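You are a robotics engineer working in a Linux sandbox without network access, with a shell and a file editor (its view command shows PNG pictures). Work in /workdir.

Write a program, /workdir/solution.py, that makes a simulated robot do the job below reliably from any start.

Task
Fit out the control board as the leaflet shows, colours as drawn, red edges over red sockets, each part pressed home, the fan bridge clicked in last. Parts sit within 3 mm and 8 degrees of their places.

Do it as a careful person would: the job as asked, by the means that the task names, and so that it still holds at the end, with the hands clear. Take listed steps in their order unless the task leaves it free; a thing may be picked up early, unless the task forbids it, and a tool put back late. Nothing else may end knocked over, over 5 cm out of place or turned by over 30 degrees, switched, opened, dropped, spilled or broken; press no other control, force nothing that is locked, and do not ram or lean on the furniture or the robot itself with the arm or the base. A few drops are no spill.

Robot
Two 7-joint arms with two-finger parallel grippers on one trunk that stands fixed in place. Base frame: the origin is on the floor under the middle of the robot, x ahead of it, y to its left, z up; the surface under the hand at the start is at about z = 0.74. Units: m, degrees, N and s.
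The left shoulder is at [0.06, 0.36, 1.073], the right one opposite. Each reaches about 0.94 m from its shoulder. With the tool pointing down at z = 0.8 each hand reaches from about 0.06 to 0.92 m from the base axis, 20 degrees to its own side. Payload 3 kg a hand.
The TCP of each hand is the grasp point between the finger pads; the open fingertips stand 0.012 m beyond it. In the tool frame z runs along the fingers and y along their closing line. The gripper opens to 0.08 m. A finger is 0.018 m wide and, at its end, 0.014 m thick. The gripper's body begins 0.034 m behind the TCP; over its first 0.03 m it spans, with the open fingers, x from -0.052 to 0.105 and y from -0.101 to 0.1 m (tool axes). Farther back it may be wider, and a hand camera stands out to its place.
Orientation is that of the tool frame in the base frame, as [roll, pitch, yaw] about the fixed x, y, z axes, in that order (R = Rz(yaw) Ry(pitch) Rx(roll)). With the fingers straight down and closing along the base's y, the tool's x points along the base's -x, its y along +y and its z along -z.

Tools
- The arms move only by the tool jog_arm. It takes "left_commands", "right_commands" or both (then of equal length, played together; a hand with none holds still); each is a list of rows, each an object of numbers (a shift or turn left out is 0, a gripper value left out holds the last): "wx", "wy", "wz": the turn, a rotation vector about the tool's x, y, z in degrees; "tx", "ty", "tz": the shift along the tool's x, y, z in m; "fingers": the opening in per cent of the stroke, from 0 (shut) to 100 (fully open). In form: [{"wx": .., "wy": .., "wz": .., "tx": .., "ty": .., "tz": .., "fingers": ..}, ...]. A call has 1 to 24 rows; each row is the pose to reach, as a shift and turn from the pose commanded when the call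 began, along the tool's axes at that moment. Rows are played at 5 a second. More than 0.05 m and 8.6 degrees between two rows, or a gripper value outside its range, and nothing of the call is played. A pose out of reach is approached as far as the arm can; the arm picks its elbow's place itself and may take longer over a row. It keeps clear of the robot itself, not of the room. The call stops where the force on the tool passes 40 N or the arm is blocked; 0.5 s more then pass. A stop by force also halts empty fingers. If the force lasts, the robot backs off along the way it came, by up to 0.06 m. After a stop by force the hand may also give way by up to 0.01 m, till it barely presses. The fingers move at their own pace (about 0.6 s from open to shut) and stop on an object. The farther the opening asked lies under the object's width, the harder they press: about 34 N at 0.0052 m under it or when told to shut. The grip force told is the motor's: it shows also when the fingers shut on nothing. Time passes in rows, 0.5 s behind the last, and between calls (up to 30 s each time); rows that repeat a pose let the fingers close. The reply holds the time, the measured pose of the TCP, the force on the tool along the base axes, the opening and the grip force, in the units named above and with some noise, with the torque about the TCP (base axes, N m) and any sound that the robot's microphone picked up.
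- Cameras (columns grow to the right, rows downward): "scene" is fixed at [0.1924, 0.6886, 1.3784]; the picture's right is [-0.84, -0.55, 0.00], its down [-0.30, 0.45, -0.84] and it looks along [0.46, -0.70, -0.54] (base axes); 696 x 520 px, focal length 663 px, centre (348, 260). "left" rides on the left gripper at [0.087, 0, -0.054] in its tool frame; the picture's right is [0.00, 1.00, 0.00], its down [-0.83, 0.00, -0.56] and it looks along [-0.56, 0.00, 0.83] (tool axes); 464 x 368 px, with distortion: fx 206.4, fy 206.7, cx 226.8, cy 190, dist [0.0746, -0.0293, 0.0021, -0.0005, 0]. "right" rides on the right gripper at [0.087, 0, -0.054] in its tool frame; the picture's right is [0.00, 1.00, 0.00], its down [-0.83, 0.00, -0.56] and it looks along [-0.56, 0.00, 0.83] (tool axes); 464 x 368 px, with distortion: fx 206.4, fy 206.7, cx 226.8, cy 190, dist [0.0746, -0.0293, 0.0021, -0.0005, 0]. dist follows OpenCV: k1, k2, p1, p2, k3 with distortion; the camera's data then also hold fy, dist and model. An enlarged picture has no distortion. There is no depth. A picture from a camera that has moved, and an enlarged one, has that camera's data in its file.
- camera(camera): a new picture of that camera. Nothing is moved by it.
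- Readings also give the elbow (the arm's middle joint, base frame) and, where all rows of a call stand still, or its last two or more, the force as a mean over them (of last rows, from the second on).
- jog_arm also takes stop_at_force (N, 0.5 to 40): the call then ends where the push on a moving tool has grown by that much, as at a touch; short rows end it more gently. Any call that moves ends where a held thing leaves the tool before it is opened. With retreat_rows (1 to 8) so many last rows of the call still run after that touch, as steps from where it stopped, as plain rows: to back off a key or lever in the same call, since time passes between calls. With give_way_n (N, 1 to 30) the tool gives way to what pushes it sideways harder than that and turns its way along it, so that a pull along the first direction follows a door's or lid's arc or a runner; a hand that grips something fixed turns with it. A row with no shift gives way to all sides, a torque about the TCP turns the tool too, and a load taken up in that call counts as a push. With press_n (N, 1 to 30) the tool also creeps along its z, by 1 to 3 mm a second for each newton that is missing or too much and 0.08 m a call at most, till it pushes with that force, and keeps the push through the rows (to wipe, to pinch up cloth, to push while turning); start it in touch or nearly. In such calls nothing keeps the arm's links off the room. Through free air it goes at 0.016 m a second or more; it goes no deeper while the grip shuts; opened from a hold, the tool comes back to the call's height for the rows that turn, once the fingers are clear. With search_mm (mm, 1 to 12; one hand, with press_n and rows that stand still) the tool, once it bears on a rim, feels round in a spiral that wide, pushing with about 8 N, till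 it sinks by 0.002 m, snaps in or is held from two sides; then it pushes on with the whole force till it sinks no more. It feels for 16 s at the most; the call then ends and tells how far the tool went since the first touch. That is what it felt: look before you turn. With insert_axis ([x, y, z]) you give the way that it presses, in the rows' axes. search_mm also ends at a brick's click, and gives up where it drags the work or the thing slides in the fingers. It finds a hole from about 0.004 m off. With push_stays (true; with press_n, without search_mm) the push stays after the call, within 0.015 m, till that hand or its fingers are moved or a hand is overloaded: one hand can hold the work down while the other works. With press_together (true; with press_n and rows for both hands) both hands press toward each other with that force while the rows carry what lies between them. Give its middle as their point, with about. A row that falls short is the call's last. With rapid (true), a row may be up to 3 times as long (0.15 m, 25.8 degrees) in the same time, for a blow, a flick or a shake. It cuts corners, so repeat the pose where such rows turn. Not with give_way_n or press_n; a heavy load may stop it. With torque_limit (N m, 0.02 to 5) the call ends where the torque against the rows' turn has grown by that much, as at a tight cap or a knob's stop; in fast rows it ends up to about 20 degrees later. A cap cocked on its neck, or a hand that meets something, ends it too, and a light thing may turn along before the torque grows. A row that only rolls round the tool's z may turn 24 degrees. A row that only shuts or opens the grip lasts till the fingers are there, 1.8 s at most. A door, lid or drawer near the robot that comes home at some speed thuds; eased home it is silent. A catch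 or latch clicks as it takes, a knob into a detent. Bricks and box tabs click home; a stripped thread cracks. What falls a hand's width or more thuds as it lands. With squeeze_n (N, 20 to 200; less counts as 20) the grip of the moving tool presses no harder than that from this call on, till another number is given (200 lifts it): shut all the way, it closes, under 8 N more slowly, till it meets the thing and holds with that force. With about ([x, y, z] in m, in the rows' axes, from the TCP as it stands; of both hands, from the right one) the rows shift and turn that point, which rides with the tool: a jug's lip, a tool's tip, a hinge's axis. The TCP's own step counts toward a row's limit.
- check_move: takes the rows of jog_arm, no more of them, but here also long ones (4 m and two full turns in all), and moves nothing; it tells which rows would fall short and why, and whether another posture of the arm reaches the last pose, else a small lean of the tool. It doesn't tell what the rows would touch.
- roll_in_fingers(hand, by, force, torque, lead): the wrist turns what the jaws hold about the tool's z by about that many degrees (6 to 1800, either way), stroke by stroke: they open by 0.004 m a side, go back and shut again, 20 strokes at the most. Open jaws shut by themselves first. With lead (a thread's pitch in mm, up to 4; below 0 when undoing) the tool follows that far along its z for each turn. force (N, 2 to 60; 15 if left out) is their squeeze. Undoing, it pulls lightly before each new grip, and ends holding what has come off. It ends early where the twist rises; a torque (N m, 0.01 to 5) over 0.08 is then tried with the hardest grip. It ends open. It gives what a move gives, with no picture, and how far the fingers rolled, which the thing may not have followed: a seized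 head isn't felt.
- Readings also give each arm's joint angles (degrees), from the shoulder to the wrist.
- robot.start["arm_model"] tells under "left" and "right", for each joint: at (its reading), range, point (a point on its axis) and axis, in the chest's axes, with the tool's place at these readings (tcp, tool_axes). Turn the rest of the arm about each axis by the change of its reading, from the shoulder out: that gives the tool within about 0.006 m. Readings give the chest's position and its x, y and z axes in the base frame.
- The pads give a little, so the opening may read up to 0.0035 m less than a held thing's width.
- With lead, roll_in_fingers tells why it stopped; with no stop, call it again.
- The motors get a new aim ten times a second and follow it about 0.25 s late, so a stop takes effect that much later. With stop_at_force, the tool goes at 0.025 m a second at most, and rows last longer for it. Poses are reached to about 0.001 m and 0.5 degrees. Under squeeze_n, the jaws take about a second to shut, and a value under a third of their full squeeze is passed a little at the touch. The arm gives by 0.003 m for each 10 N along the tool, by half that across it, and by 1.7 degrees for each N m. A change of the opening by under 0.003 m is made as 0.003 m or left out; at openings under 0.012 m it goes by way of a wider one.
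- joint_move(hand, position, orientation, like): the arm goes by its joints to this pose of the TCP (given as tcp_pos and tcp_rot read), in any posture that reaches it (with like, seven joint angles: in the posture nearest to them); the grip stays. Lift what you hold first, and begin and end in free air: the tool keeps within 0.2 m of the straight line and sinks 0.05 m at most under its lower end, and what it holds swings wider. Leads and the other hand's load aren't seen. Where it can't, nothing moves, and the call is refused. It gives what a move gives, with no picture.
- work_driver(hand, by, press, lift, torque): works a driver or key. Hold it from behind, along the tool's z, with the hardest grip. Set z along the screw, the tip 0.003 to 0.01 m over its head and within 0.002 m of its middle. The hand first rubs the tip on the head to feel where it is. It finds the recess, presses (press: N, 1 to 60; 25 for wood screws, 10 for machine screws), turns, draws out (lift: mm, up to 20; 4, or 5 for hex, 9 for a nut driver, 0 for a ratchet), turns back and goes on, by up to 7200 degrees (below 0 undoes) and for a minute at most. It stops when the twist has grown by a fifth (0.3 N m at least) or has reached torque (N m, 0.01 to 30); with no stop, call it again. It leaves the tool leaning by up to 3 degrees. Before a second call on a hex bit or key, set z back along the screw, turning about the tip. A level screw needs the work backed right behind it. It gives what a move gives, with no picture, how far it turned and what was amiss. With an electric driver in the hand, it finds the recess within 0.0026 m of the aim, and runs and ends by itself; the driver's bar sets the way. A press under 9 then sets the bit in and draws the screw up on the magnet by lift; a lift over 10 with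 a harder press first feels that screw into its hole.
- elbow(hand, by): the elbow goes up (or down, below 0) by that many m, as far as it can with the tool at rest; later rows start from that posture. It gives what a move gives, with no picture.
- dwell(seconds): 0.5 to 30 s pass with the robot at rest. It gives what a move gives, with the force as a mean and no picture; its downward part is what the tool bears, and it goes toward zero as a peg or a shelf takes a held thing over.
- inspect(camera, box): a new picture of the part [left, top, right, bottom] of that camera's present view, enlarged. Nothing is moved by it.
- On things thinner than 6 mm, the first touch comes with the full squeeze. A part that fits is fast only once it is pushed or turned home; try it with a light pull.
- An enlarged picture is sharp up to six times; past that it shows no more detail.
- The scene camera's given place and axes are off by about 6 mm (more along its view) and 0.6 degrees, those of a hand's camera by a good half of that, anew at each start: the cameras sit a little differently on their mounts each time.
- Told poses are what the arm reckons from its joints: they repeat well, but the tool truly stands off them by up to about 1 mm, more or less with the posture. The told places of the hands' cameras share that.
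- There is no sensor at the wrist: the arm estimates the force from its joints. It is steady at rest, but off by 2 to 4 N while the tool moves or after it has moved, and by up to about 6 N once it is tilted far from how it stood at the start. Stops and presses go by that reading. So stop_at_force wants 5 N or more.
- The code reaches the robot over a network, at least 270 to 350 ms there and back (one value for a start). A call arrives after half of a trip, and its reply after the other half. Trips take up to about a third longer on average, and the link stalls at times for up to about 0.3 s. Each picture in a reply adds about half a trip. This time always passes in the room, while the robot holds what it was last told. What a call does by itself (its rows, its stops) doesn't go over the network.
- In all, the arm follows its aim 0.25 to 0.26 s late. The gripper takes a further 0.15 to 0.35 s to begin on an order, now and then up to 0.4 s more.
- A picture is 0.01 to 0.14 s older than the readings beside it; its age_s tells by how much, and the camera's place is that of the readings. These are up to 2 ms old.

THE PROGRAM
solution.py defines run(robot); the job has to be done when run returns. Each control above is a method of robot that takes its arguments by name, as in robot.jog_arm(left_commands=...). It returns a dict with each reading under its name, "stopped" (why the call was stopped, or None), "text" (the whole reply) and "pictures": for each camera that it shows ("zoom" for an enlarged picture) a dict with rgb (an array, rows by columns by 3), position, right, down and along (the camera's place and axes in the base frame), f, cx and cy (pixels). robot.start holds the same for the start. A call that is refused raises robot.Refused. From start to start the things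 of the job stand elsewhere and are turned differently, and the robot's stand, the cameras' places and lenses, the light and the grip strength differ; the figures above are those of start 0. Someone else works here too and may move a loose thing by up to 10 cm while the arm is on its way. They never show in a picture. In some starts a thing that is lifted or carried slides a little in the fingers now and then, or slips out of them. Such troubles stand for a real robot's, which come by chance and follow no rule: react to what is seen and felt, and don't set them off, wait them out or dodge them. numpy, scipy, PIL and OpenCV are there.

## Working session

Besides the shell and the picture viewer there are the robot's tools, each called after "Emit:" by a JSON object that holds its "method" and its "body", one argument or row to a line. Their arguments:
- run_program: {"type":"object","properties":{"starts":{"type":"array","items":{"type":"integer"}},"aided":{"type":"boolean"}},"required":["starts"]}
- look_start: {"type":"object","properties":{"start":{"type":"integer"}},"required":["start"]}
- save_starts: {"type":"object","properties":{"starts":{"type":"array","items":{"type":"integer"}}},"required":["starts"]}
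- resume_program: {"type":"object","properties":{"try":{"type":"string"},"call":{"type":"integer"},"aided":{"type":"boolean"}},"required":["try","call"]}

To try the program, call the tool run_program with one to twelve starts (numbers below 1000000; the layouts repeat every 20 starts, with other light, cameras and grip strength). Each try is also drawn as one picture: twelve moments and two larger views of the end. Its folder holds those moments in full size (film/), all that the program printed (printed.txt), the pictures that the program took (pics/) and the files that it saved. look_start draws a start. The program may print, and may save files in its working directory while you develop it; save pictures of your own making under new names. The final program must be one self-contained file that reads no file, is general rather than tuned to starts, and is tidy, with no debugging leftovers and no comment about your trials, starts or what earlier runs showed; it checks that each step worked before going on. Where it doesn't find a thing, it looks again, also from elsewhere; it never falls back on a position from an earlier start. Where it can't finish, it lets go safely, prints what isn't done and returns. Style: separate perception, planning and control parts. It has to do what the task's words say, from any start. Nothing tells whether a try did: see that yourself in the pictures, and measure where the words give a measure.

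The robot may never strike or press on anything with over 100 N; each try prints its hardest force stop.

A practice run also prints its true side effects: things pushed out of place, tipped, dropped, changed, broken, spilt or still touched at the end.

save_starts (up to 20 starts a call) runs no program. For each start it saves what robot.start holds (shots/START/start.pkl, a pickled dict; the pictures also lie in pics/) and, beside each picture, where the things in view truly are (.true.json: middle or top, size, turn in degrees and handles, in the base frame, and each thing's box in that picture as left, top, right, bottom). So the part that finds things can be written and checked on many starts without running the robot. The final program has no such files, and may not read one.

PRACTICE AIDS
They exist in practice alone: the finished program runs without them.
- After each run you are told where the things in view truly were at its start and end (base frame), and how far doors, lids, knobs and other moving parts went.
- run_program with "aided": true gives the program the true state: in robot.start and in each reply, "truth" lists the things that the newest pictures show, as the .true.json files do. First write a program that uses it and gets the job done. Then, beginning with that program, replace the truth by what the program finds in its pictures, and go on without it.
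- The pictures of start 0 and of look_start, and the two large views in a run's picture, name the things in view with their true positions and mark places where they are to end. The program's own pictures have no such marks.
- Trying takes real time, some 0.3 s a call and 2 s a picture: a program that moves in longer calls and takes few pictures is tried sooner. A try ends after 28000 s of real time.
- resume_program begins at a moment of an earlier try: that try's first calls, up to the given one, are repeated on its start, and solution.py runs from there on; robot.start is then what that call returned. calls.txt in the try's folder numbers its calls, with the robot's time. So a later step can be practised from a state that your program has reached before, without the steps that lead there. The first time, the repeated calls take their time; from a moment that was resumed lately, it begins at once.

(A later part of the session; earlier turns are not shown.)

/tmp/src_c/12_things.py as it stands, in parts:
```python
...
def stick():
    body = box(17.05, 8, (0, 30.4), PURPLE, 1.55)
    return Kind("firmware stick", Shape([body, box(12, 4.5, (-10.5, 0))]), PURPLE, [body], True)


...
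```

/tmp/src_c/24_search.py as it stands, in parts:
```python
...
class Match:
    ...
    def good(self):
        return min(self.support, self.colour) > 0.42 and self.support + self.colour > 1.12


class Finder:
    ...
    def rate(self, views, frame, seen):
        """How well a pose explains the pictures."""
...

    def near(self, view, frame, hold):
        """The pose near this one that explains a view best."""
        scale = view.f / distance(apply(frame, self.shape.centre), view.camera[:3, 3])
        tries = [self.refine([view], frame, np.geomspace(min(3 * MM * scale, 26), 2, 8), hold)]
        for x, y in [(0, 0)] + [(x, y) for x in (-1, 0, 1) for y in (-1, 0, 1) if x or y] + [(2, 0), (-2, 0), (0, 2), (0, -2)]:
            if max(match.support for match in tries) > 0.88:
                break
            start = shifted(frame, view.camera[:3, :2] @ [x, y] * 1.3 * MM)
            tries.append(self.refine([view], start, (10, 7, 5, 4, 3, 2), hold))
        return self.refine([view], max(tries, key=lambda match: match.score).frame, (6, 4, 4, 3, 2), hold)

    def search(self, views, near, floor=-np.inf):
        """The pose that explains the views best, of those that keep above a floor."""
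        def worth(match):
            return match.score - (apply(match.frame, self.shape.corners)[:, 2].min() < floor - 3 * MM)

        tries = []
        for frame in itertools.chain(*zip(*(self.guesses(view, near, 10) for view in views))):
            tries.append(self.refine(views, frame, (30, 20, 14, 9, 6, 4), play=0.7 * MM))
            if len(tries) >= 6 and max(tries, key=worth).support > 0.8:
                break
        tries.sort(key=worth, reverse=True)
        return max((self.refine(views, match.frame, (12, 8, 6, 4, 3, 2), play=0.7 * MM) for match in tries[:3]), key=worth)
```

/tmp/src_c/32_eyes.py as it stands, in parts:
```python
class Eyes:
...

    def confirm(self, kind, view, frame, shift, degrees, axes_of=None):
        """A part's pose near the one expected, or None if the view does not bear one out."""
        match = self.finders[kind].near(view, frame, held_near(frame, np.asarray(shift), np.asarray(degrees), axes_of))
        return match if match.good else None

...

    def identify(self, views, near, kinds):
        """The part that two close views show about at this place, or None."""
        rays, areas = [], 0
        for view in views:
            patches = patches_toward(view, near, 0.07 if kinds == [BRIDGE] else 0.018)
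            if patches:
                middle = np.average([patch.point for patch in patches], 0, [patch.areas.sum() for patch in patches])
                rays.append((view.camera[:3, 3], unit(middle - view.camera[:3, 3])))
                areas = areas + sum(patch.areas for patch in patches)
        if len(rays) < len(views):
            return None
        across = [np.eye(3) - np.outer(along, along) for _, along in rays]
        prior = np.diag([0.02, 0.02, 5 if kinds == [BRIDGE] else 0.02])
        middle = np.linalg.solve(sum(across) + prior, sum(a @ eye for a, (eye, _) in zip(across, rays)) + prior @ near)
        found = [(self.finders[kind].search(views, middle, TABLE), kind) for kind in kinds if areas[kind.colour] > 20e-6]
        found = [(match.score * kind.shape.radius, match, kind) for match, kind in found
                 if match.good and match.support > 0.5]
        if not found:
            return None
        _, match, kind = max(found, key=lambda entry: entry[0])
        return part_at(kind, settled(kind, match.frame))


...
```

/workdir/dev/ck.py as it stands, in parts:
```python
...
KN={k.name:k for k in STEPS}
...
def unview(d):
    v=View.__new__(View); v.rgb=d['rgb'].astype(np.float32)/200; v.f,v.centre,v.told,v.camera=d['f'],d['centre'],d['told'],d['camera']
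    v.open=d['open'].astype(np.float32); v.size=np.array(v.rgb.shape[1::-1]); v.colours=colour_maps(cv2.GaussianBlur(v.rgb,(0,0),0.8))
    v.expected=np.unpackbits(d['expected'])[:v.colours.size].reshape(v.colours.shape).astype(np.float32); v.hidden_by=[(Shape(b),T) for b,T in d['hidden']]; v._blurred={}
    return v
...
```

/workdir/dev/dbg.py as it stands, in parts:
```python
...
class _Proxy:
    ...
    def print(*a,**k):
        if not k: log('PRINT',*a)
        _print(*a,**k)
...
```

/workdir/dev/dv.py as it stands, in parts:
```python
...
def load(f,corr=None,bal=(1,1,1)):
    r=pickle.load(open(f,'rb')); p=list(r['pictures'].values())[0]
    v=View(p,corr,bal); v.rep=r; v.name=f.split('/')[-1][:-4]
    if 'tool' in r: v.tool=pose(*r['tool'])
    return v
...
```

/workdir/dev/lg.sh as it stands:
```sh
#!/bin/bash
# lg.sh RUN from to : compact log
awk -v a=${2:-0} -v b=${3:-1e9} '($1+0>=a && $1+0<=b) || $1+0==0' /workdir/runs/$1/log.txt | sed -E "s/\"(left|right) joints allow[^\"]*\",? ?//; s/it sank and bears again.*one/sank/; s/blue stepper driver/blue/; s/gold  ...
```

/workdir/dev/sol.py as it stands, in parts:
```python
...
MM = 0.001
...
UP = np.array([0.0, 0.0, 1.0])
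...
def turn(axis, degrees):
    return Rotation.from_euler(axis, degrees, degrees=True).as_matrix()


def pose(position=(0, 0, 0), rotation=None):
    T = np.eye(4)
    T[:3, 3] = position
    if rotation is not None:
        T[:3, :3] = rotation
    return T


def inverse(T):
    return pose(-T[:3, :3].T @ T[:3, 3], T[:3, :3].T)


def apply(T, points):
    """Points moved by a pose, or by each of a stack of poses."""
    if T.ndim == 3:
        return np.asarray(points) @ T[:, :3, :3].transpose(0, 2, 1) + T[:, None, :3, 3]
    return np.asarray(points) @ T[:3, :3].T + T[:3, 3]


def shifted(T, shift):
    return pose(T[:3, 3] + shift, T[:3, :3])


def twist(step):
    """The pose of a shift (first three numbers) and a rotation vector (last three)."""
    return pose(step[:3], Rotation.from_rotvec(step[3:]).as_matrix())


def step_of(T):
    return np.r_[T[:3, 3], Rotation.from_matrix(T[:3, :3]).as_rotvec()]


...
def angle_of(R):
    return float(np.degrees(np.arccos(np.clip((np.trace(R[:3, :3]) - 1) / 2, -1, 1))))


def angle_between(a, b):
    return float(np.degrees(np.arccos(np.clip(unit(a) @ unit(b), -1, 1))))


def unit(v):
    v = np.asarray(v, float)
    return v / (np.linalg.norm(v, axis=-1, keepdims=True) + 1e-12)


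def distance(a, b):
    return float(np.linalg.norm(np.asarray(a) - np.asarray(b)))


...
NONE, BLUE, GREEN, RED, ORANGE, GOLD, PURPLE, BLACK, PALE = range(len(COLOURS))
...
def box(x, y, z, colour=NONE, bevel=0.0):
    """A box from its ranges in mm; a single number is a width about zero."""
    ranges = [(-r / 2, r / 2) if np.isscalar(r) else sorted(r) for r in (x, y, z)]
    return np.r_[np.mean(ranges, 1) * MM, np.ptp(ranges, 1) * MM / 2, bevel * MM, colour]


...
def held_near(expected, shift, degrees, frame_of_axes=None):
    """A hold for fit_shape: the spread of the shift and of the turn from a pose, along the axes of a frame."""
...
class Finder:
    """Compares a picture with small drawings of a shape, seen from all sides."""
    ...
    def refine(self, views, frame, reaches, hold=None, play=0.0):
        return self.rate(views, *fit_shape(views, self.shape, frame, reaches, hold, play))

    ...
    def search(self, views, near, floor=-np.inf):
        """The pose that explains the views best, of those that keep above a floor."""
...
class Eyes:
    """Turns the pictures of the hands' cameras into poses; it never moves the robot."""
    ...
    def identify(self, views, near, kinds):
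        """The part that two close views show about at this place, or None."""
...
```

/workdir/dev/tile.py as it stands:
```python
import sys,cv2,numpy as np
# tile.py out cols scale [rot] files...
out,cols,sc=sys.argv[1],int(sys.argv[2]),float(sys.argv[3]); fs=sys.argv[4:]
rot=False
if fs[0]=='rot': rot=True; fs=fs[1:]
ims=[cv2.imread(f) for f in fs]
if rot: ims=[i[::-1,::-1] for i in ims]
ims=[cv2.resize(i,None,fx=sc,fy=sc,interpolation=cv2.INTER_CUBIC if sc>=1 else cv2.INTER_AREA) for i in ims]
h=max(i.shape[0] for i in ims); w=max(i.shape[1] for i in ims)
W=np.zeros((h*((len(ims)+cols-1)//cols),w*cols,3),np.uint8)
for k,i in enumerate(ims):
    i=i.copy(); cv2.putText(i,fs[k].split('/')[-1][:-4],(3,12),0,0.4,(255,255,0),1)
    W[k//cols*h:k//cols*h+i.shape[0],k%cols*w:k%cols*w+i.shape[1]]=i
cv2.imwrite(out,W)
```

View /workdir/v/a.png

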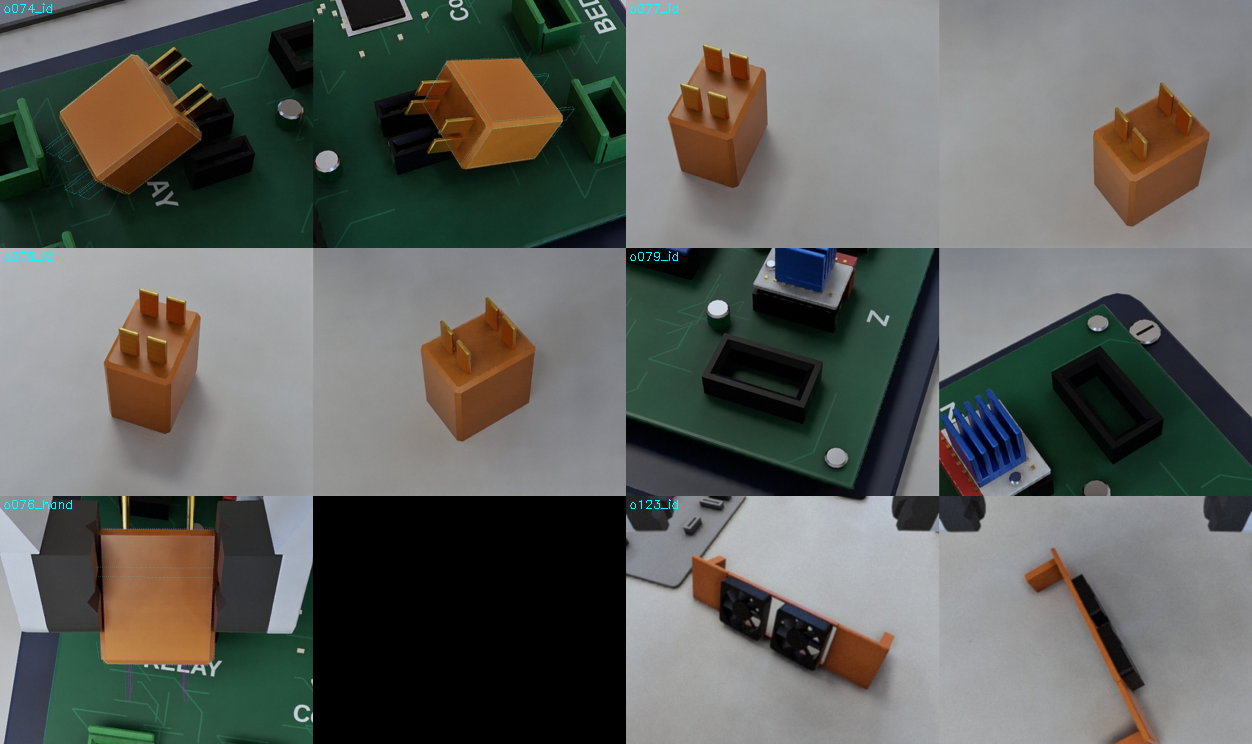

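```bash
cd /workdir/dev; cat > t21.py <<'E'
from ck import *
E=Eyes(None,None)
for f in sys.argv[1:]:
    vs,near,kinds=pickle.load(open('../runs/'+f+'_id.pkl','rb')); V=[unview(v) for v in vs]
    for F in E.finders.values():
        def rf(*a,F=F,**k):
            m=Finder.refine(F,*a,**k); print('   s%.2f c%.2f sc%.3f tilt %.0f low %.0f'%(m.support,m.colour,m.score,angle_between(m.frame[:3,2],UP),(apply(m.frame,F.shape.corners)[:,2].min()-TABLE)*1000),end=';'); return m
        F.refine=rf
    t=time.time(); r=E.identify(V,near,[KN[k] for k in kinds]); print('\n',f,kinds,r and angle_between(r.frame[:3,2],UP),time.time()-t)
E
python3 t21.py 017_start10/o074 017_start10/o077 017_start10/o078 017_start18/o123
```

```text
   s0.33 c0.85 sc0.282 tilt 85 low 18;   s0.65 c0.92 sc0.459 tilt 61 low 17;   s0.38 c0.87 sc0.306 tilt 89 low 17;   s0.35 c0.90 sc0.325 tilt 57 low 15;   s0.30 c0.89 sc0.319 tilt 75 low 16;   s0.35 c0.90 sc0.332 tilt 58 low 15;   s0.65 c0.92 sc0.460 tilt 61 low 17;   s0.65 c0.92 sc0.459 tilt 61 low 17;   s0.33 c0.89 sc0.331 tilt 78 low 15;   s0.32 c0.93 sc0.336 tilt 33 low 11;   s0.43 c0.92 sc0.368 tilt 54 low 15;   s0.39 c0.91 sc0.347 tilt 81 low 16;   s0.31 c0.86 sc0.318 tilt 93 low 22;   s0.39 c0.91 sc0.343 tilt 78 low 17;   s0.47 c0.88 sc0.313 tilt 13 low 12;   s0.36 c0.92 sc0.340 tilt 29 low 11;   s0.28 c0.86 sc0.303 tilt 76 low 19;   s0.27 c0.89 sc0.311 tilt 70 low 18;   s0.48 c0.88 sc0.315 tilt 13 low 12;   s0.22 c0.90 sc0.300 tilt 34 low 12;   s0.65 c0.92 sc0.455 tilt 61 low 17;   s0.65 c0.92 sc0.455 tilt 61 low 17;   s0.65 c0.92 sc0.455 tilt 61 low 17;
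 017_start10/o074 ['relay'] 61.12141023501444 1.4267239570617676
   s0.23 c0.77 sc0.206 tilt 67 low 0;   s0.84 c0.89 sc0.413 tilt 0 low -8;   s0.83 c0.89 sc0.412 tilt 0 low -8;   s0.24 c0.73 sc0.182 tilt 57 low -1;   s0.84 c0.89 sc0.413 tilt 0 low -8;   s0.84 c0.89 sc0.412 tilt 0 low -8;   s0.24 c0.77 sc0.203 tilt 67 low 0;   s0.21 c0.73 sc0.179 tilt 62 low -2;   s0.25 c0.80 sc0.224 tilt 23 low -7;   s0.22 c0.71 sc0.170 tilt 52 low -2;   s0.18 c0.78 sc0.208 tilt 27 low -6;   s0.20 c0.68 sc0.150 tilt 60 low 0;   s0.17 c0.73 sc0.167 tilt 86 low 1;   s0.16 c0.69 sc0.128 tilt 117 low -2;   s0.27 c0.73 sc0.199 tilt 73 low -2;   s0.22 c0.73 sc0.180 tilt 51 low -2;   s0.83 c0.89 sc0.411 tilt 0 low -7;   s0.17 c0.70 sc0.138 tilt 106 low -1;   s0.21 c0.70 sc0.160 tilt 59 low -0;   s0.23 c0.79 sc0.212 tilt 26 low -6;   s0.24 c0.77 sc0.209 tilt 71 low 0;   s0.23 c0.77 sc0.211 tilt 69 low 0;   s0.26 c0.73 sc0.196 tilt 74 low -2;
 017_start10/o077 ['relay'] None 2.9719624519348145
   s0.79 c0.87 sc0.395 tilt 0 low -8;   s0.51 c0.79 sc0.278 tilt 0 low -4;   s0.21 c0.78 sc0.199 tilt 70 low -0;   s0.23 c0.70 sc0.166 tilt 62 low -0;   s0.21 c0.77 sc0.200 tilt 71 low -1;   s0.69 c0.87 sc0.358 tilt 0 low -7;   s0.79 c0.87 sc0.395 tilt 0 low -8;   s0.19 c0.69 sc0.140 tilt 51 low -2;   s0.30 c0.85 sc0.261 tilt 11 low -7;   s0.21 c0.70 sc0.161 tilt 61 low 0;   s0.30 c0.78 sc0.231 tilt 98 low -1;   s0.18 c0.68 sc0.141 tilt 54 low -2;   s0.31 c0.78 sc0.230 tilt 98 low -1;   s0.28 c0.71 sc0.170 tilt 27 low -5;   s0.16 c0.78 sc0.177 tilt 35 low -7;   s0.28 c0.71 sc0.171 tilt 26 low -5;   s0.25 c0.76 sc0.211 tilt 32 low -6;   s0.20 c0.73 sc0.178 tilt 28 low -5;   s0.20 c0.70 sc0.163 tilt 62 low -2;   s0.21 c0.71 sc0.156 tilt 124 low -2;   s0.32 c0.78 sc0.232 tilt 98 low -1;   s0.35 c0.77 sc0.230 tilt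 97 low -1;   s0.22 c0.78 sc0.207 tilt 72 low -1;
 017_start10/o078 ['relay'] None 1.6506338119506836
   s0.63 c0.78 sc0.160 tilt 65 low -5;   s0.28 c0.34 sc-0.018 tilt 77 low -75;   s0.28 c0.69 sc0.054 tilt 71 low -4;   s0.64 c0.88 sc0.168 tilt 78 low -6;   s0.25 c0.53 sc-0.002 tilt 84 low -19;   s0.37 c0.37 sc-0.003 tilt 77 low -71;   s0.25 c0.45 sc-0.026 tilt 33 low -22;   s0.55 c0.79 sc0.141 tilt 67 low -7;   s0.37 c0.58 sc0.042 tilt 41 low -7;   s0.44 c0.44 sc0.028 tilt 76 low -51;   s0.40 c0.71 sc0.082 tilt 83 low -7;   s0.44 c0.55 sc0.047 tilt 62 low -31;   s0.23 c0.44 sc-0.040 tilt 149 low -8;   s0.29 c0.40 sc-0.011 tilt 81 low -44;   s0.22 c0.44 sc-0.035 tilt 83 low -18;   s0.29 c0.34 sc-0.023 tilt 70 low -47;   s0.21 c0.42 sc-0.056 tilt 160 low -2;   s0.20 c0.26 sc-0.071 tilt 77 low -68;   s0.21 c0.45 sc-0.037 tilt 102 low -9;   s0.39 c0.75 sc0.089 tilt 86 low -10;   s0.21 c0.41 sc-0.057 tilt 160 low -1;   s0.68 c0.89 sc0.182 tilt 75 low -4;   s0.82 c0.87 sc0.237 tilt 71 low -2;
 017_start18/o123 ['fan bridge'] 70.75076689425269 1.3453691005706787
```

```bash
cd /workdir; dev/lg.sh 017_start16 1040 1200 | grep -v "board o\|closed\|PRINT" | cut -c1-130 | head -14;  dev/lg.sh 017_start18 1100 1180 | grep -v "board o\|closed\|PRINT" | cut -c1-130; for r in 017_start16 017_start18 016_start8; do ls runs/$r/ | grep -c jpg; done >/dev/null;  dev/lg.sh 016_start8 895 940 | grep -v "board o\|closed\|PRINT" | cut -c1-130
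```

```text
1040.3   conf OK o099 s0.85 c0.95 [-0.8 -0.2  0.6] [ 0.6 -1.1  0.5] T err [-0.2 -1.7  1.8] tilt 1/1
1040.3 PICK firmware stick right w17.1 lean0 own0 m1.27 at [ 0.   0.  20.2] close [1. 0. 0.]
1046.4   conf OK o100 s0.93 c0.96 [ 0.1 -0.3  0. ] [ 0.4  0.1 -0. ] T err [ 0.4 -1.9  1.3] tilt 0/0
1054.1   hand OK o101 s0.86 c0.97 [ 0.2 -6.7 -4.7] [-1.6 -0.   0.1] T err [ 6.1 -0.7 -3.6] tilt 0/1
1054.1 SEAT right 10
1063.0   hand OK o102 s0.89 c0.97 [ 0.1 -0.2 -0.9] [ 0.7 -0.1  0.3] T err [ 6.3 -0.6 -4.9] tilt 1/1
1084.0   press NOCLICK 25 ['search_mm'] [-0.2  4.6 -7.7] [ 0.5 -0.1  1.6] 0.0165
1087.5   hand OK o104 s0.89 c0.96 [ 0.1 -0.   0.5] [-0.4 -0.1  0.1] T err [ 7.  -0.9 -5.1] tilt 1/1
1087.5 SEAT right 10
1090.7   hand OK o105 s0.89 c0.97 [-0. -0. -0.] [ 0.1  0.  -0. ] T err [ 6.6 -0.7 -4.9] tilt 1/0
1111.6   press NOCLICK 30 ['search_mm'] [-1.2  4.3 -7.3] [ 1.1  0.1 -1.2] 0.0165
1115.2   hand OK o107 s0.84 c0.97 [ 0.  -0.1  0.4] [-0.6 -0.1  0.2] T err [ 6.8 -0.6 -4. ] tilt 2/1
1115.2 SEAT right 10
1118.8   hand OK o108 s0.83 c0.99 [-1.5 -0.4 -0.2] [-0.1  0.1 -0.8] T err [ 6.9 -2.7 -4.8] tilt 2/0
1106.8   hand OK o100 s0.77 c0.55 [-0.3 -0.6  0.5] [ 0.  -0.9 -0.5] T err [ 0.4 -0.9 -1.1] tilt 1/1
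1106.8 SEAT right 8
1112.4   hand OK o101 s0.59 c0.55 [-0.2  0.1 -0. ] [0.4 0.7 0.3] T err [-0.  -0.9 -0.9] tilt 0/1
1120.9   press CLICK 25 ['search_mm'] [-2.1  1.1 -0.4] [-0.1  0.1  0.1] 0.0036
1124.2   conf OK o103 s0.84 c0.93 [0.7 0.1 0.4] [-1.7  0.6 -0.2] T err [ 0.2 -2.9  0.8] tilt 1/2
1124.2 PICK firmware stick right w17.1 lean0 own0 m1.27 at [ 0.   0.  23.2] close [1. 0. 0.]
1130.5   conf OK o104 s0.92 c0.98 [ 0.  -0.3  0.2] [-0.1  0.1 -0.2] T err [-0.1 -2.2 -0.2] tilt 0/0
1138.6   hand OK o105 s0.61 c0.87 [0.5 0.3 0.2] [ 0.8 -0.5 -0.1] T err [-0.1 -1.8 -0.7] tilt 0/1
1138.6 SEAT right 10
1148.0   hand OK o106 s0.80 c0.96 [-0.6 -8.3 26.2] [-174.1    0.3    0.3] T err [ 7.1 -2.3  6.3] tilt 1/174
1152.4 PASS right top w8.0 tip20.0 close[0. 1. 0.] m1.00 z0.88
1170.7   conf FAIL o108 s0.19 c0.06 [0. 0. 0.] [-0.  0. -0.] T err [-2.3 -8.  -5.3] tilt 87/87
1177.7   hand OK o109 s0.68 c0.98 [-0.  -0.2 -0.3] [ 0.5  0.4 -0.6] T err [ -0.1 -10.2  -6.2] tilt 87/87
1177.7 PASS right top w8.0 tip23.0 close[0. 1. 0.] m0.90 z0.94
 897.8   hand OK o084 s0.76 c0.51 [-0.5 -0.  -0.4] [-0.1 -0.5  0.1] T err [-1.   2.7 -1. ] tilt 1/0
 900.5    above [ 0.2  0.2 10.7] [-0.1 -0.2 -0. ] [-0.6, -0.7, 1.1] 0.0038
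 905.5    play right {'press_n': 25, 'search_mm': 3} ['the right went: [-0.0001, 0.0003, -0.0053]', 'heard: snap', 'stopped in row
 905.5    search [-0.7  0.1 -0.9] [ 0.5  0.2 -0. ] [0.1, -1.2, 3.4] 0.0038
 909.0   conf OK o086 s0.81 c0.95 [ 0.5 -0.1  0.4] [-1.2  0.4 -0.5] T err [-1.3  1.6  0.7] tilt 0/1
 909.0 PICK firmware stick right w17.1 lean0 own0 m1.20 at [ 0.   0.  20.2] close [1. 0. 0.]
 915.9   conf OK o087 s0.93 c0.97 [-0.1 -0.5 -0.1] [ 0.4 -0.1 -0. ] T err [-1.   1.7  0.3] tilt 0/0
 924.1   hand OK o088 s0.79 c0.97 [ 1.  -9.1 25.3] [  -1.5 -179.4   -8.9] T err [7.2 4.5 4.4] tilt 0/174
 924.1 PASS right top w8.0 tip23.0 close[ 0. -1.  0.] m0.90 z0.88
 939.9   conf FAIL o089 s0.09 c0.12 [0. 0. 0.] [ 0. -0. -0.] T err [-0.5 -5.2 -7.2] tilt 87/88
```

```bash
cd /workdir/runs; python3 ../dev/tile.py ../v/a.png 3 0.6 017_start16/o101_hand.jpg 017_start18/o105_hand.jpg 017_start18/o106_hand.jpg $(ls 017_start15/o*_hand.jpg | tail -12 | sed -n '2p;3p') $(ls 017_start15/o*_board.jpg | tail -4 | head -1); ../dev/lg.sh 017_start15 1120 1285 | grep -v "closed\|PRINT" | cut -c1-130 | head -12
```

```text
1120.9   conf OK o102 s0.92 c0.99 [ 1. -0. -0.] [-0.1 -0.3 -0. ] T err [0.8 0.8 0.1] tilt 0/0
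1129.2   hand OK o103 s0.90 c0.95 [-0.2  0.1 -0.5] [-0.1  0.3 -0. ] T err [ 0.9  0.8 -0.6] tilt 0/0
1129.2 SEAT right 11
1142.2   hand OK o104 s0.84 c0.85 [-0.8 -0.1 -0.2] [-0.1  0.3  0. ] T err [ 0.2  1.  -0.6] tilt 0/1
1142.2   board o105_board False s0.59
1155.7   press NOCLICK 25 ['search_mm'] [-1.3  0.1 -1.1] [-0.3  0.4  0. ] 0.0411
1158.1   press NOCLICK 30 [] [-0.6 -0.2 -2.3] [ 0.1  0.5 -0.1] 0.0411
1159.7    jog short right [5.8 0.2 9.7] [ 0.3  0.  -0.3]
1161.1   hand OK o106 s0.79 c0.83 [ 0.3 -0.   1.1] [-0.  -0.9  0. ] T err [ 0.6  0.8 -1.1] tilt 1/1
1161.1 SEAT right 11
1164.8   hand OK o107 s0.85 c0.83 [0.9 0.1 0.4] [ 0.  -0.1  0. ] T err [ 0.3  2.1 -0.8] tilt 1/0
1164.8   board o108_board False s0.62
```

View /workdir/v/a.png

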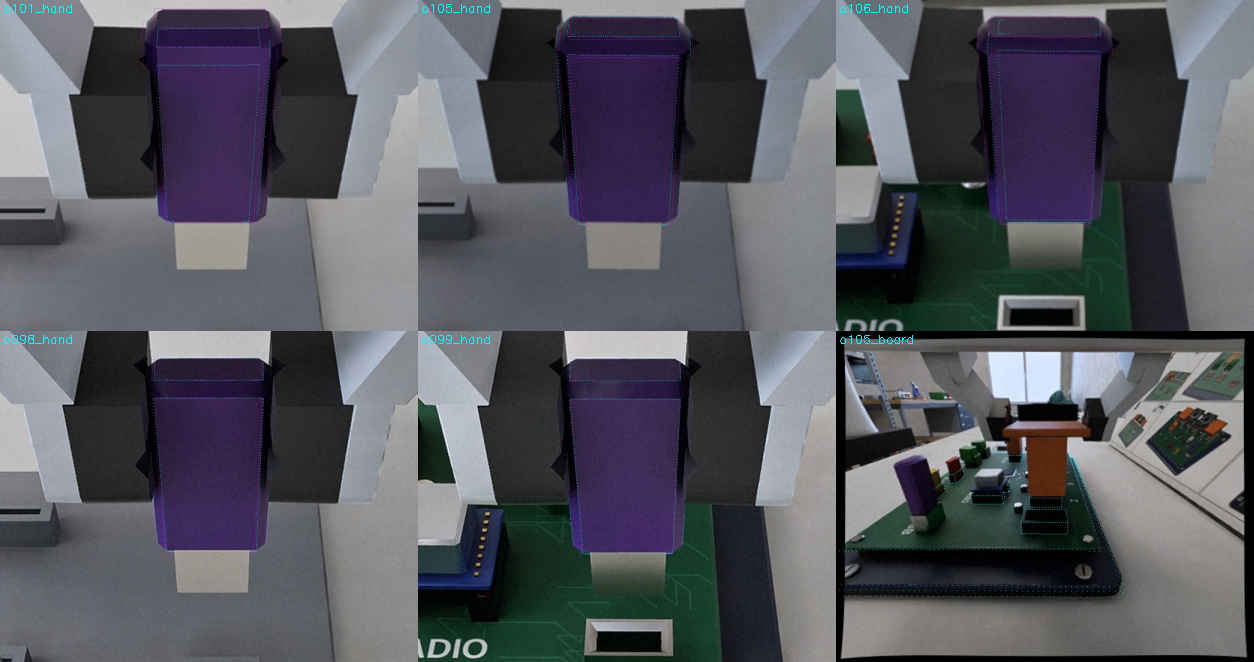

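```bash
cd /workdir/dev; cat > t22.py <<'E'
# offline regression of in_hand / confirm against logged truth
from ck import *
import re
from multiprocessing import Pool
E=Eyes(None,None)
def cases(pat):
    out=[]
    for f in sorted(glob.glob(pat)):
        run=f.split('/')[2]; stage=''
        for l in open(f):
            m=re.search(r' (PICK|PASS|SEAT|PUT|closed|press)',l)
            if m: stage=m.group(1) if m.group(1)!='closed' else stage+'+'
            m=re.search(r'(hand|conf) (OK|FAIL) (o\d\d\d) s(\S+) c(\S+) \[(.*?)\] \[(.*?)\] T err \[(.*?)\] tilt (\d+)/(\d+)',l)
            if m:
                g=m.groups(); n=lambda s:np.array(s.split(),float)
                out.append(dict(run=run,what=g[0],ok=g[1]=='OK',o=g[2],s=float(g[3]),c=float(g[4]),d=np.r_[n(g[5])*MM,np.radians(n(g[6]))],err=n(g[7])*MM,tilt=int(g[8]),mine=int(g[9]),stage=stage))
    return out
def get(c):
    vs,name,frame,args,_=pickle.load(open(f"../runs/{c['run']}/{c['o']}_{c['what']}.pkl",'rb')); k=KN[name]
    return unview(vs[0]),k,frame,args,apply(frame@twist(c['d']),k.shape.centre)-c['err']
if __name__=='__main__':
    C=cases('../runs/01[67]_*/log.txt'); print(len(C))
    for c in C:
        if c['ok'] and (np.linalg.norm(c['d'][:3])>2.8*MM or np.degrees(np.linalg.norm(c['d'][3:]))>5 or np.linalg.norm(c['err'])>4*MM):
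            print(c['run'][1:3],c['run'][9:],c['o'],c['what'],c['stage'],get(c)[1].name[:8],'s%.2f'%c['s'],(c['d'][:3]*1000).round(),np.degrees(c['d'][3:]).round(),'err',(c['err']*1000).round(),c['tilt'],c['mine'])
E
python3 t22.py
```

```text
1143
16 4 o028 hand PASS+ blue ste s0.66 [-2.  0. -2.] [-0.  0.  0.] err [-3. -0. -2.] 51 53
16 4 o053 conf PASS relay s0.95 [ 0.  2. -2.] [-3. -1.  1.] err [-1. -1. -0.] 57 57
16 4 o062 conf PASS terminal s0.89 [-1.  3. -0.] [ 0. -2.  1.] err [-2. -1.  1.] 92 92
16 5 o029 conf PASS blue ste s0.55 [-2.  2. -2.] [-1.  1.  0.] err [-1. -1. -1.] 40 39
16 7 o034 hand PASS blue ste s0.96 [-6. -0. -1.] [ 0. -3.  0.] err [ 1. -0. -0.] 90 90
16 7 o089 hand PICK+ firmware s0.70 [-0.  5. -6.] [16. -0.  1.] err [ 3. -0. -2.] 1 15
16 7 o095 hand SEAT firmware s0.83 [-0. -3.  2.] [  -2.  -16. -177.] err [ 1. -0. -0.] 21 10
16 8 o028 hand SEAT blue ste s0.68 [ 0. -0.  0.] [-0. -0.  0.] err [-2.  4. -2.] 2 0
16 8 o030 hand SEAT blue ste s0.67 [-3.  0.  1.] [ 1. 10. -0.] err [-2.  4. -2.] 11 10
16 8 o031 hand SEAT blue ste s0.65 [-0. -0. -0.] [ 0. -1. -0.] err [-2.  4. -3.] 1 1
16 8 o036 conf PASS blue ste s0.51 [-0.  2. -2.] [-0.  1.  0.] err [-2.  2. -0.] 40 39
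16 8 o045 hand SEAT gold ste s0.70 [ 0. -0.  0.] [ 0.  0. -0.] err [-1.  4. -2.] 3 1
16 8 o062 conf PASS terminal s0.95 [-3.  1. -1.] [ 0.  0. -0.] err [-1.  1.  1.] 35 35
16 8 o088 hand PICK+ firmware s0.79 [ 1. -9. 25.] [  -2. -179.   -9.] err [7. 5. 4.] 0 174
16 8 o090 hand PASS firmware s0.81 [ 2.  0. -0.] [ 1. -1. -1.] err [-3. -5. -6.] 87 89
16 8 o092 hand PASS firmware s0.83 [ 0. -0.  0.] [-0. -0. -0.] err [-6. -7. -4.] 67 108
16 8 o094 hand PASS firmware s0.85 [-2. -0. -0.] [0. 0. 1.] err [-4. -1. -9.] 107 68
16 9 o032 hand PICK+ blue ste s0.92 [-0.  0.  1.] [ 2.  5. -1.] err [-2. -0. -0.] 101 101
16 9 o047 conf PASS radio mo s0.80 [-0.  3.  0.] [1. 0. 0.] err [-2.  0. -1.] 69 69
16 9 o065 hand SEAT terminal s0.82 [-0.  1.  1.] [5. 2. 0.] err [-1.  1. -0.] 5 5
17 10 o026 conf PASS blue ste s0.59 [ 1. -3. -0.] [-0.  2.  0.] err [ 2.  2. -1.] 58 57
17 10 o038 conf PASS blue ste s0.53 [ 2. -2. -1.] [0. 2. 0.] err [ 2.  2. -1.] 58 57
17 10 o040 hand SEAT blue ste s0.62 [-0.  1. -3.] [ 0.  1. -0.] err [ 1. -0. -0.] 0 2
17 10 o045 conf PASS blue ste s0.66 [-0. -2. -2.] [0. 1. 0.] err [-0.  1. -2.] 70 70
17 10 o059 conf PASS gold ste s0.65 [-0. -1. -3.] [ 0.  0. -0.] err [ 1.  1. -2.] 70 70
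17 10 o075 conf PICK relay s0.69 [1. 0. 1.] [-0. -0.  0.] err [-5. -0. -3.] 119 61
17 10 o076 hand PICK+ relay s0.84 [-12.   3.  11.] [-112.   32. -114.] err [-2.  4. -4.] 118 87
17 10 o150 hand SEAT fan brid s0.82 [ 0.  0. -5.] [ 1.  0. -0.] err [ 1. -1.  1.] 1 1
17 13 o017 conf PASS blue ste s0.52 [-2. -2. -0.] [0. 1. 0.] err [ 3. -2. -0.] 58 58
17 13 o033 hand SEAT blue ste s0.66 [ 0.  2. -5.] [ 2. -1.  0.] err [ 2.  0. -1.] 2 2
17 13 o038 conf PASS gold ste s0.71 [ 0. -2.  4.] [-0.  1. -0.] err [ 2. -2. -1.] 70 70
17 13 o055 conf PASS relay s0.88 [1. 3. 4.] [ 0.  0. -0.] err [ 2. -2. -1.] 52 52
17 13 o062 conf PASS terminal s0.88 [ 3. -0.  3.] [-0. -0. -0.] err [ 3. -1. -0.] 70 70
17 13 o069 conf PASS terminal s0.87 [ 4. -1.  1.] [1. 1. 0.] err [ 2. -2. -1.] 53 53
17 13 o085 hand PICK+ firmware s0.59 [-0. -0. -6.] [0. 0. 0.] err [ 1. -1. -0.] 0 1
17 13 o091 hand SEAT fan brid s0.86 [-0. -0. -4.] [ 0. -0. -0.] err [ 2. -2.  0.] 0 1
17 15 o063 conf PASS relay s0.78 [ 2. -0. -2.] [ 3. -0. -0.] err [ 1.  0. -0.] 73 73
17 15 o072 conf PASS terminal s0.88 [ 2. -3. -2.] [1. 1. 0.] err [-0.  0.  0.] 53 53
17 16 o063 conf PASS relay s0.95 [-1. -1.  4.] [-0.  0. -0.] err [-0. -2.  1.] 25 25
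17 16 o076 hand press terminal s0.86 [-0.  3.  1.] [13.  0. -0.] err [-1. -2. -0.] 8 13
17 16 o101 hand PICK+ firmware s0.86 [ 0. -7. -5.] [-2. -0.  0.] err [ 6. -1. -4.] 0 1
17 16 o102 hand SEAT firmware s0.89 [ 0. -0. -1.] [ 1. -0.  0.] err [ 6. -1. -5.] 1 1
17 16 o104 hand press firmware s0.89 [ 0. -0.  0.] [-0. -0.  0.] err [ 7. -1. -5.] 1 1
17 16 o105 hand SEAT firmware s0.89 [-0. -0. -0.] [ 0.  0. -0.] err [ 7. -1. -5.] 1 0
17 16 o107 hand press firmware s0.84 [ 0. -0.  0.] [-1. -0.  0.] err [ 7. -1. -4.] 2 1
17 16 o108 hand SEAT firmware s0.83 [-2. -0. -0.] [-0.  0. -1.] err [ 7. -3. -5.] 2 0
17 16 o110 hand press firmware s0.81 [ 1. -0. -1.] [-3.  0. -0.] err [ 7. -1. -6.] 5 3
17 16 o121 hand SEAT fan brid s0.77 [-1.  0. -3.] [-0.  1.  0.] err [-0. -1.  2.] 1 1
17 17 o041 conf PASS gold ste s0.71 [-1.  2. -2.] [ 0.  0. -0.] err [-2.  0. -1.] 70 70
17 17 o070 conf PASS terminal s0.95 [-1.  2. -3.] [-0. -0. -0.] err [ 1. -0.  1.] 45 44
17 18 o031 conf PASS blue ste s0.60 [ 0. -3. -2.] [ 0. -1.  0.] err [-4. -6. -0.] 58 58
17 18 o061 conf PASS gold ste s0.59 [-3.  0.  1.] [ 1.  0. -1.] err [-0. -2. -1.] 70 70
17 18 o078 conf PASS terminal s0.91 [ 0. -2. -2.] [ 0.  0. -0.] err [-1. -2. -1.] 45 45
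17 18 o106 hand SEAT firmware s0.80 [-1. -8. 26.] [-174.    0.    0.] err [ 7. -2.  6.] 1 174
17 18 o109 hand PASS firmware s0.68 [-0. -0. -0.] [ 0.  0. -1.] err [ -0. -10.  -6.] 87 87
17 18 o111 hand PASS firmware s0.66 [ 2. -0.  0.] [-0. -2.  1.] err [ -2. -10.  -4.] 67 106
17 18 o126 hand PICK+ fan brid s0.81 [-1. -6. -0.] [2. 0. 2.] err [ 0. -1.  4.] 73 74
17 18 o128 hand PASS fan brid s0.75 [-2. -1. -0.] [-1.  0. -1.] err [-5. -5.  3.] 52 53
17 18 o129 conf PASS fan brid s0.57 [-1. -2.  0.] [ 2.  2. -1.] err [-1. -4.  2.] 70 75
17 18 o131 hand SEAT fan brid s0.89 [ 3.  1. -4.] [ 2. -0.  1.] err [ 1. -2.  0.] 2 1
17 19 o034 conf PASS blue ste s0.45 [-1.  0. -3.] [0. 1. 0.] err [-1.  1. -1.] 57 57
17 19 o035 hand PASS+ blue ste s0.69 [ 0.  1. -2.] [19.  0.  0.] err [-0.  4. -3.] 57 69
17 19 o036 hand SEAT blue ste s0.70 [-0. -0. -0.] [ 0.  1. -1.] err [-4.  1. -2.] 19 1
17 19 o038 hand press blue ste s0.68 [-0.  1.  3.] [-18.  -0.   1.] err [-1.  1. -0.] 19 18
17 19 o045 hand PASS+ gold ste s0.70 [-1.  0. -0.] [ 0. -3. -0.] err [-2.  2. -2.] 77 79
17 3 o044 hand PICK+ gold ste s0.51 [ 4. -0. -8.] [  1. -13.   0.] err [ 6.  1. -3.] 67 62
17 6 o024 conf PASS blue ste s0.95 [ 1.  2. -1.] [-0.  1.  0.] err [ 2.  1. -0.] 52 52
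```

```bash
cd /workdir; cat > /tmp/sub.py <<'E'
def sub(f,a,b):
    s=open(f).read(); assert s.count(a)==1,(f,a,s.count(a)); open(f,'w').write(s.replace(a,b))
def cut(f,a,b,new):
    s=open(f).read(); i=s.index(a); j=s.index(b,i+1) if b else len(s); open(f,'w').write(s[:i]+new+s[j:])
E
python3 - <<'E'
import sys; sys.path.insert(0,'/tmp')
from sub import *
sub('src/12_things.py','box(12, 4.5, (-10.5, 0))]','box(12, 4.5, (-10.5, 0), PALE)]')
f='src/24_search.py'
sub(f,'return min(self.support, self.colour) > 0.42 and self.support + self.colour > 1.12','return self.support > 0.45 and self.colour > 0.3 and self.support + self.colour > 0.95')
cut(f,'    def near(self','    def search(','''    def near(self, view, frame, hold, span=2):
        """The pose near this one that explains a view best; span is how many small steps it looks aside."""
        scale = view.f / distance(apply(frame, self.shape.centre), view.camera[:3, 3])
        tries = [self.refine([view], frame, np.geomspace(min(3 * MM * scale, 26), 2, 8), hold)]
        for step in sorted(itertools.product(range(-span, span + 1), repeat=2), key=np.linalg.norm):
            if np.linalg.norm(step) > span or max(match.support for match in tries) > 0.88:
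                break
            start = shifted(frame, view.camera[:3, :2] @ step * 1.3 * MM)
            tries.append(self.refine([view], start, (10, 7, 5, 4, 3, 2), hold))
        return self.refine([view], max(tries, key=lambda match: match.score).frame, (6, 4, 4, 3, 2), hold)

    def twins(self, frame):
        """The other poses in which the shape's largest box fills about the same room."""
        body = self.shape.half.prod(1).argmax()
        middle, half = self.shape.middle[body], self.shape.half[body]
        return [frame @ pose(middle, rotation) @ pose(-middle) for rotation in Rotation.create_group("O").as_matrix()
                if angle_of(rotation) > 1 and np.allclose(np.abs(rotation) @ half, half, rtol=0.15)]

''')
cut(f,'        tries.sort(key=worth, reverse=True)',None,'''        tries.sort(key=worth, reverse=True)
        twins = [self.rate(views, frame, [frame] * len(views))
                 for match in (tries[0], max(tries, key=lambda match: match.score)) for frame in self.twins(match.frame)]
        tries = tries[:3] + sorted(twins, key=worth)[-4:]
        best = max((self.refine(views, match.frame, (12, 8, 6, 4, 3, 2), play=0.7 * MM) for match in tries), key=worth)
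        return self.refine(views, best.frame, (8, 6, 4, 3, 2), play=0.7 * MM)
''')
f='src/32_eyes.py'
cut(f,'    def confirm(','    def identify(','''    def confirm(self, kind, view, frame, shift, degrees):
        """A part's pose near the one expected, or None if the view does not bear one out."""
        match = self.finders[kind].near(view, frame, held_near(frame, np.asarray(shift), degrees))
        return match if match.good else None

    def in_hand(self, kind, view, tool, expected, own=True):
        """The pose of a part between the fingers, also where it has slid or turned there, or None.

        The view is that of the hand's own camera, or else that of the other hand, which places it less exactly.
        """
        def hold(frame):
            return held_near(frame, np.array([1.2, 0.6, 1.2] if own else [2, 2, 2]) * MM, np.array([1.5, 3, 1.5]), tool)

        def moved(x, z, by=0):
            return tool @ pose(np.array([x, 0, z]) * MM, turn("y", by)) @ inverse(tool) @ expected

        finder = self.finders[kind]
        best = finder.near(view, expected, hold(expected), 2 if own else 4)
        if best.support < 0.8:
            down = unit(-tool[2, [0, 2]] + [0, 0.3])
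            slid = [finder.near(view, moved(*down * by), hold(moved(*down * by)), 1) for by in (4, 8)]
            best = max([best] + slid, key=lambda match: match.score + 0.015 * (match is best))
        if best.support < 0.7:
            frames = [moved(x, z, by) for x, z in ((0, 0), (5, 0), (-5, 0), (0, 5), (0, -5)) for by in (0, -15, 15, -35, 35)]
            rivals = [finder.refine([view], frame, (20, 14, 9, 6, 4, 3, 2), hold(frame)) for frame in frames]
            rival = max(rivals + [finder.search([view], apply(expected, kind.shape.centre))], key=lambda match: match.score)
            if rival.score > best.score + 0.03 and rival.support > max(best.support + 0.25, 0.6):
                best = rival
        return best if best.good else None

''')
sub(f,'if match.good and match.support > 0.5]','if match.good and match.support > max(0.5, 1.12 - match.colour)]')
E
dev/build.sh; cd dev; cat > t23.py <<'E'
from t22 import *
def one(c):
    v,k,frame,args,true=get(c); t=time.time()
    if c['what']=='hand': m=E.in_hand(k,v,args[0],frame)
    else:
        tool=[T for s,T in v.hidden_by if len(s.boxes)==6][-1]; m=E.in_hand(k,v,tool,frame,False)
    c=dict(c,name=k.name[:8],t=time.time()-t)
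    if m: c.update(nerr=apply(m.frame,k.shape.centre)-true,ns=m.support,ntilt=angle_between(m.frame[:3,2],UP),nd=step_of(inverse(frame)@m.frame))
    return c
if __name__=='__main__':
    C=[c for c in cases('../runs/01[67]_*/log.txt') if c['what']=='hand' or c['stage']=='PASS']
    R=Pool(2).map(one,C,4); pickle.dump(R,open('/tmp/R.pkl','wb'))
E
cat > t24.py <<'E'
from t22 import *
R=pickle.load(open('/tmp/R.pkl','rb')); med={r:np.median([c['err'] for c in R if c['run']==r],0) for r in {c['run'] for c in R}}
print(len(R),'time',np.mean([c['t'] for c in R]),max(c['t'] for c in R)); no=nn=0
for c in R:
    eo=np.linalg.norm(c['err']-med[c['run']])*1000 if c['ok'] else 99; en=np.linalg.norm(c['nerr']-med[c['run']])*1000 if 'nerr' in c else 99
    bo=eo>3.3 or abs(c['tilt']-c['mine'])>5; bn=en>3.3 or abs(c['tilt']-c.get('ntilt',0))>5; no+=bo; nn+=bn
    if bn: print(c['run'][1:3],c['run'][9:],c['o'],c['what'],c['stage'],c['name'],'old s%.2f e%.1f new s%.2f e%.1f'%(c['s'],eo,c.get('ns',0),en),'tilt',c['tilt'],c['mine'],round(c.get('ntilt',-1)))
print('bad old',no,'new',nn)
E
time python3 t23.py; python3 t24.py
```

```text
Still running in the background as job /tmp/bash_jobs.1000/ecb9c1edab79 (pid 6458).
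```

```bash
cat /tmp/bash_jobs.1000/ecb9c1edab79/stdout /tmp/bash_jobs.1000/ecb9c1edab79/stderr
```

```text
719 time 1.6484439900256331 7.558892011642456
16 12 o028 conf PASS blue ste old s0.55 e1.7 new s0.59 e7.8 tilt 73 73 72
16 7 o073 hand SEAT terminal old s0.64 e1.4 new s0.45 e5.8 tilt 0 0 1
16 7 o092 hand SEAT firmware old s0.77 e2.1 new s0.69 e2.6 tilt 18 2 1
16 7 o093 hand SEAT firmware old s0.77 e1.8 new s0.69 e1.8 tilt 17 1 0
16 7 o095 hand SEAT firmware old s0.83 e0.5 new s0.62 e2.0 tilt 21 10 3
16 7 o096 hand SEAT firmware old s0.88 e0.8 new s0.65 e0.3 tilt 10 2 1
16 7 o098 hand SEAT firmware old s0.86 e1.0 new s0.57 e1.1 tilt 12 2 1
16 8 o030 hand SEAT blue ste old s0.67 e3.6 new s0.62 e2.5 tilt 11 10 1
16 8 o031 hand SEAT blue ste old s0.65 e3.8 new s0.65 e3.7 tilt 1 1 1
16 8 o089 conf PASS firmware old s0.09 e99.0 new s0.00 e99.0 tilt 87 88 -1
16 8 o090 hand PASS firmware old s0.81 e9.1 new s0.52 e11.2 tilt 87 89 88
16 8 o091 conf PASS firmware old s0.17 e99.0 new s0.00 e99.0 tilt 68 108 -1
16 8 o092 hand PASS firmware old s0.83 e9.5 new s0.54 e11.7 tilt 67 108 108
16 8 o093 conf PASS firmware old s0.22 e99.0 new s0.00 e99.0 tilt 107 68 -1
16 8 o094 hand PASS firmware old s0.85 e9.2 new s0.47 e9.1 tilt 107 68 68
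16 9 o027 hand SEAT blue ste old s0.66 e2.3 new s0.66 e2.3 tilt 7 2 2
16 9 o028 hand SEAT blue ste old s0.72 e1.3 new s0.70 e1.4 tilt 8 2 3
17 10 o045 conf PASS blue ste old s0.66 e2.6 new s0.56 e3.6 tilt 70 70 69
17 10 o076 hand PICK+ relay old s0.84 e6.0 new s0.58 e7.3 tilt 118 87 64
17 16 o044 conf PASS blue ste old s0.54 e1.7 new s0.63 e7.9 tilt 48 46 47
17 16 o071 hand PASS terminal old s0.47 e99.0 new s0.00 e99.0 tilt 52 52 -1
17 16 o076 hand press terminal old s0.86 e0.9 new s0.58 e1.9 tilt 8 13 2
17 16 o079 hand press terminal old s0.83 e1.2 new s0.84 e1.2 tilt 8 3 3
17 16 o102 hand SEAT firmware old s0.89 e8.4 new s0.73 e8.7 tilt 1 1 0
17 16 o104 hand press firmware old s0.89 e9.1 new s0.73 e9.3 tilt 1 1 0
17 16 o105 hand SEAT firmware old s0.89 e8.6 new s0.74 e9.0 tilt 1 0 1
17 16 o107 hand press firmware old s0.84 e8.3 new s0.72 e8.4 tilt 2 1 1
17 16 o108 hand SEAT firmware old s0.83 e8.8 new s0.65 e8.7 tilt 2 0 2
17 16 o110 hand press firmware old s0.81 e10.1 new s0.58 e9.4 tilt 5 3 1
17 18 o031 conf PASS blue ste old s0.60 e5.8 new s0.73 e8.1 tilt 58 58 58
17 18 o047 hand PASS+ blue ste old s0.60 e2.0 new s0.65 e8.9 tilt 57 57 56
17 18 o108 conf PASS firmware old s0.19 e99.0 new s0.00 e99.0 tilt 87 87 -1
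17 18 o109 hand PASS firmware old s0.68 e10.2 new s0.55 e11.1 tilt 87 87 82
17 18 o110 conf PASS firmware old s0.08 e99.0 new s0.54 e7.3 tilt 67 107 108
17 18 o111 hand PASS firmware old s0.66 e9.8 new s0.60 e10.7 tilt 67 106 104
17 19 o017 conf PASS blue ste old s0.43 e1.0 new s0.00 e99.0 tilt 58 58 -1
17 19 o036 hand SEAT blue ste old s0.70 e4.1 new s0.69 e4.1 tilt 19 1 1
17 19 o038 hand press blue ste old s0.68 e0.6 new s0.63 e5.6 tilt 19 18 3
17 3 o021 conf PASS blue ste old s0.44 e0.3 new s0.00 e99.0 tilt 57 58 -1
17 3 o038 conf PASS blue ste old s0.50 e1.7 new s0.53 e6.1 tilt 57 57 57
17 3 o044 hand PICK+ gold ste old s0.51 e7.1 new s0.50 e1.0 tilt 67 62 48
17 3 o052 hand PICK+ radio mo old s0.04 e99.0 new s0.00 e99.0 tilt 0 1 -1
bad old 53 new 42

real	10m10.720s
user	18m23.597s
sys	0m6.537s
```

```bash
cd /workdir/dev; cat > t25.py <<'E'
from t22 import *
R=pickle.load(open('/tmp/R.pkl','rb')); ims=[]
for a in sys.argv[1:]:
    r,s,o=a.split(','); c=[c for c in R if c['run']==f'0{r}_start{s}' and c['o']==o][0]; v,k,frame,args,true=get(c); F=E.finders[k]
    old=frame@twist(c['d']); new=frame@twist(c['nd']) if 'nd' in c else frame
    print(a,[(round(m.support,2),round(m.colour,2),round(m.score,3)) for m in (F.rate([v],T,[T]) for T in (old,new))],(inverse(v.camera)@new-inverse(v.camera)@old)[:3,3]*1000)
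    ims.append(cv2.resize(ov(v,[(k.shape,new,(255,0,255)),(k.shape,old,(0,255,255))],2)[40:-40,110:-110],None,fx=0.9,fy=0.9))
cv2.imwrite('../v/a.png',np.vstack([np.hstack(ims[i:i+3]) for i in range(0,len(ims),3)]))
E
python3 t25.py 16,12,o028 17,16,o044 17,18,o031 17,18,o047 17,19,o017 17,3,o021
```

```text
16,12,o028 [(0.57, np.float32(0.86), np.float64(0.254)), (0.59, np.float32(0.88), np.float64(0.282))] [0.57 0.42 6.4 ]
17,16,o044 [(0.53, np.float32(0.8), np.float64(0.245)), (0.63, np.float32(0.82), np.float64(0.284))] [0.64 0.36 6.28]
17,18,o031 [(0.59, np.float32(0.88), np.float64(0.306)), (0.73, np.float32(0.87), np.float64(0.337))] [-0.02  0.87  2.16]
17,18,o047 [(0.61, np.float32(0.74), np.float64(0.198)), (0.65, np.float32(0.72), np.float64(0.22))] [0.19 2.25 6.7 ]
17,19,o017 [(0.44, np.float32(0.79), np.float64(0.233)), (0.25, np.float32(0.77), np.float64(0.166))] [ 0.91 -1.51 -0.79]
17,3,o021 [(0.44, np.float32(0.75), np.float64(0.212)), (0.27, np.float32(0.65), np.float64(0.101))] [-0.81 -2.08  0.05]
```

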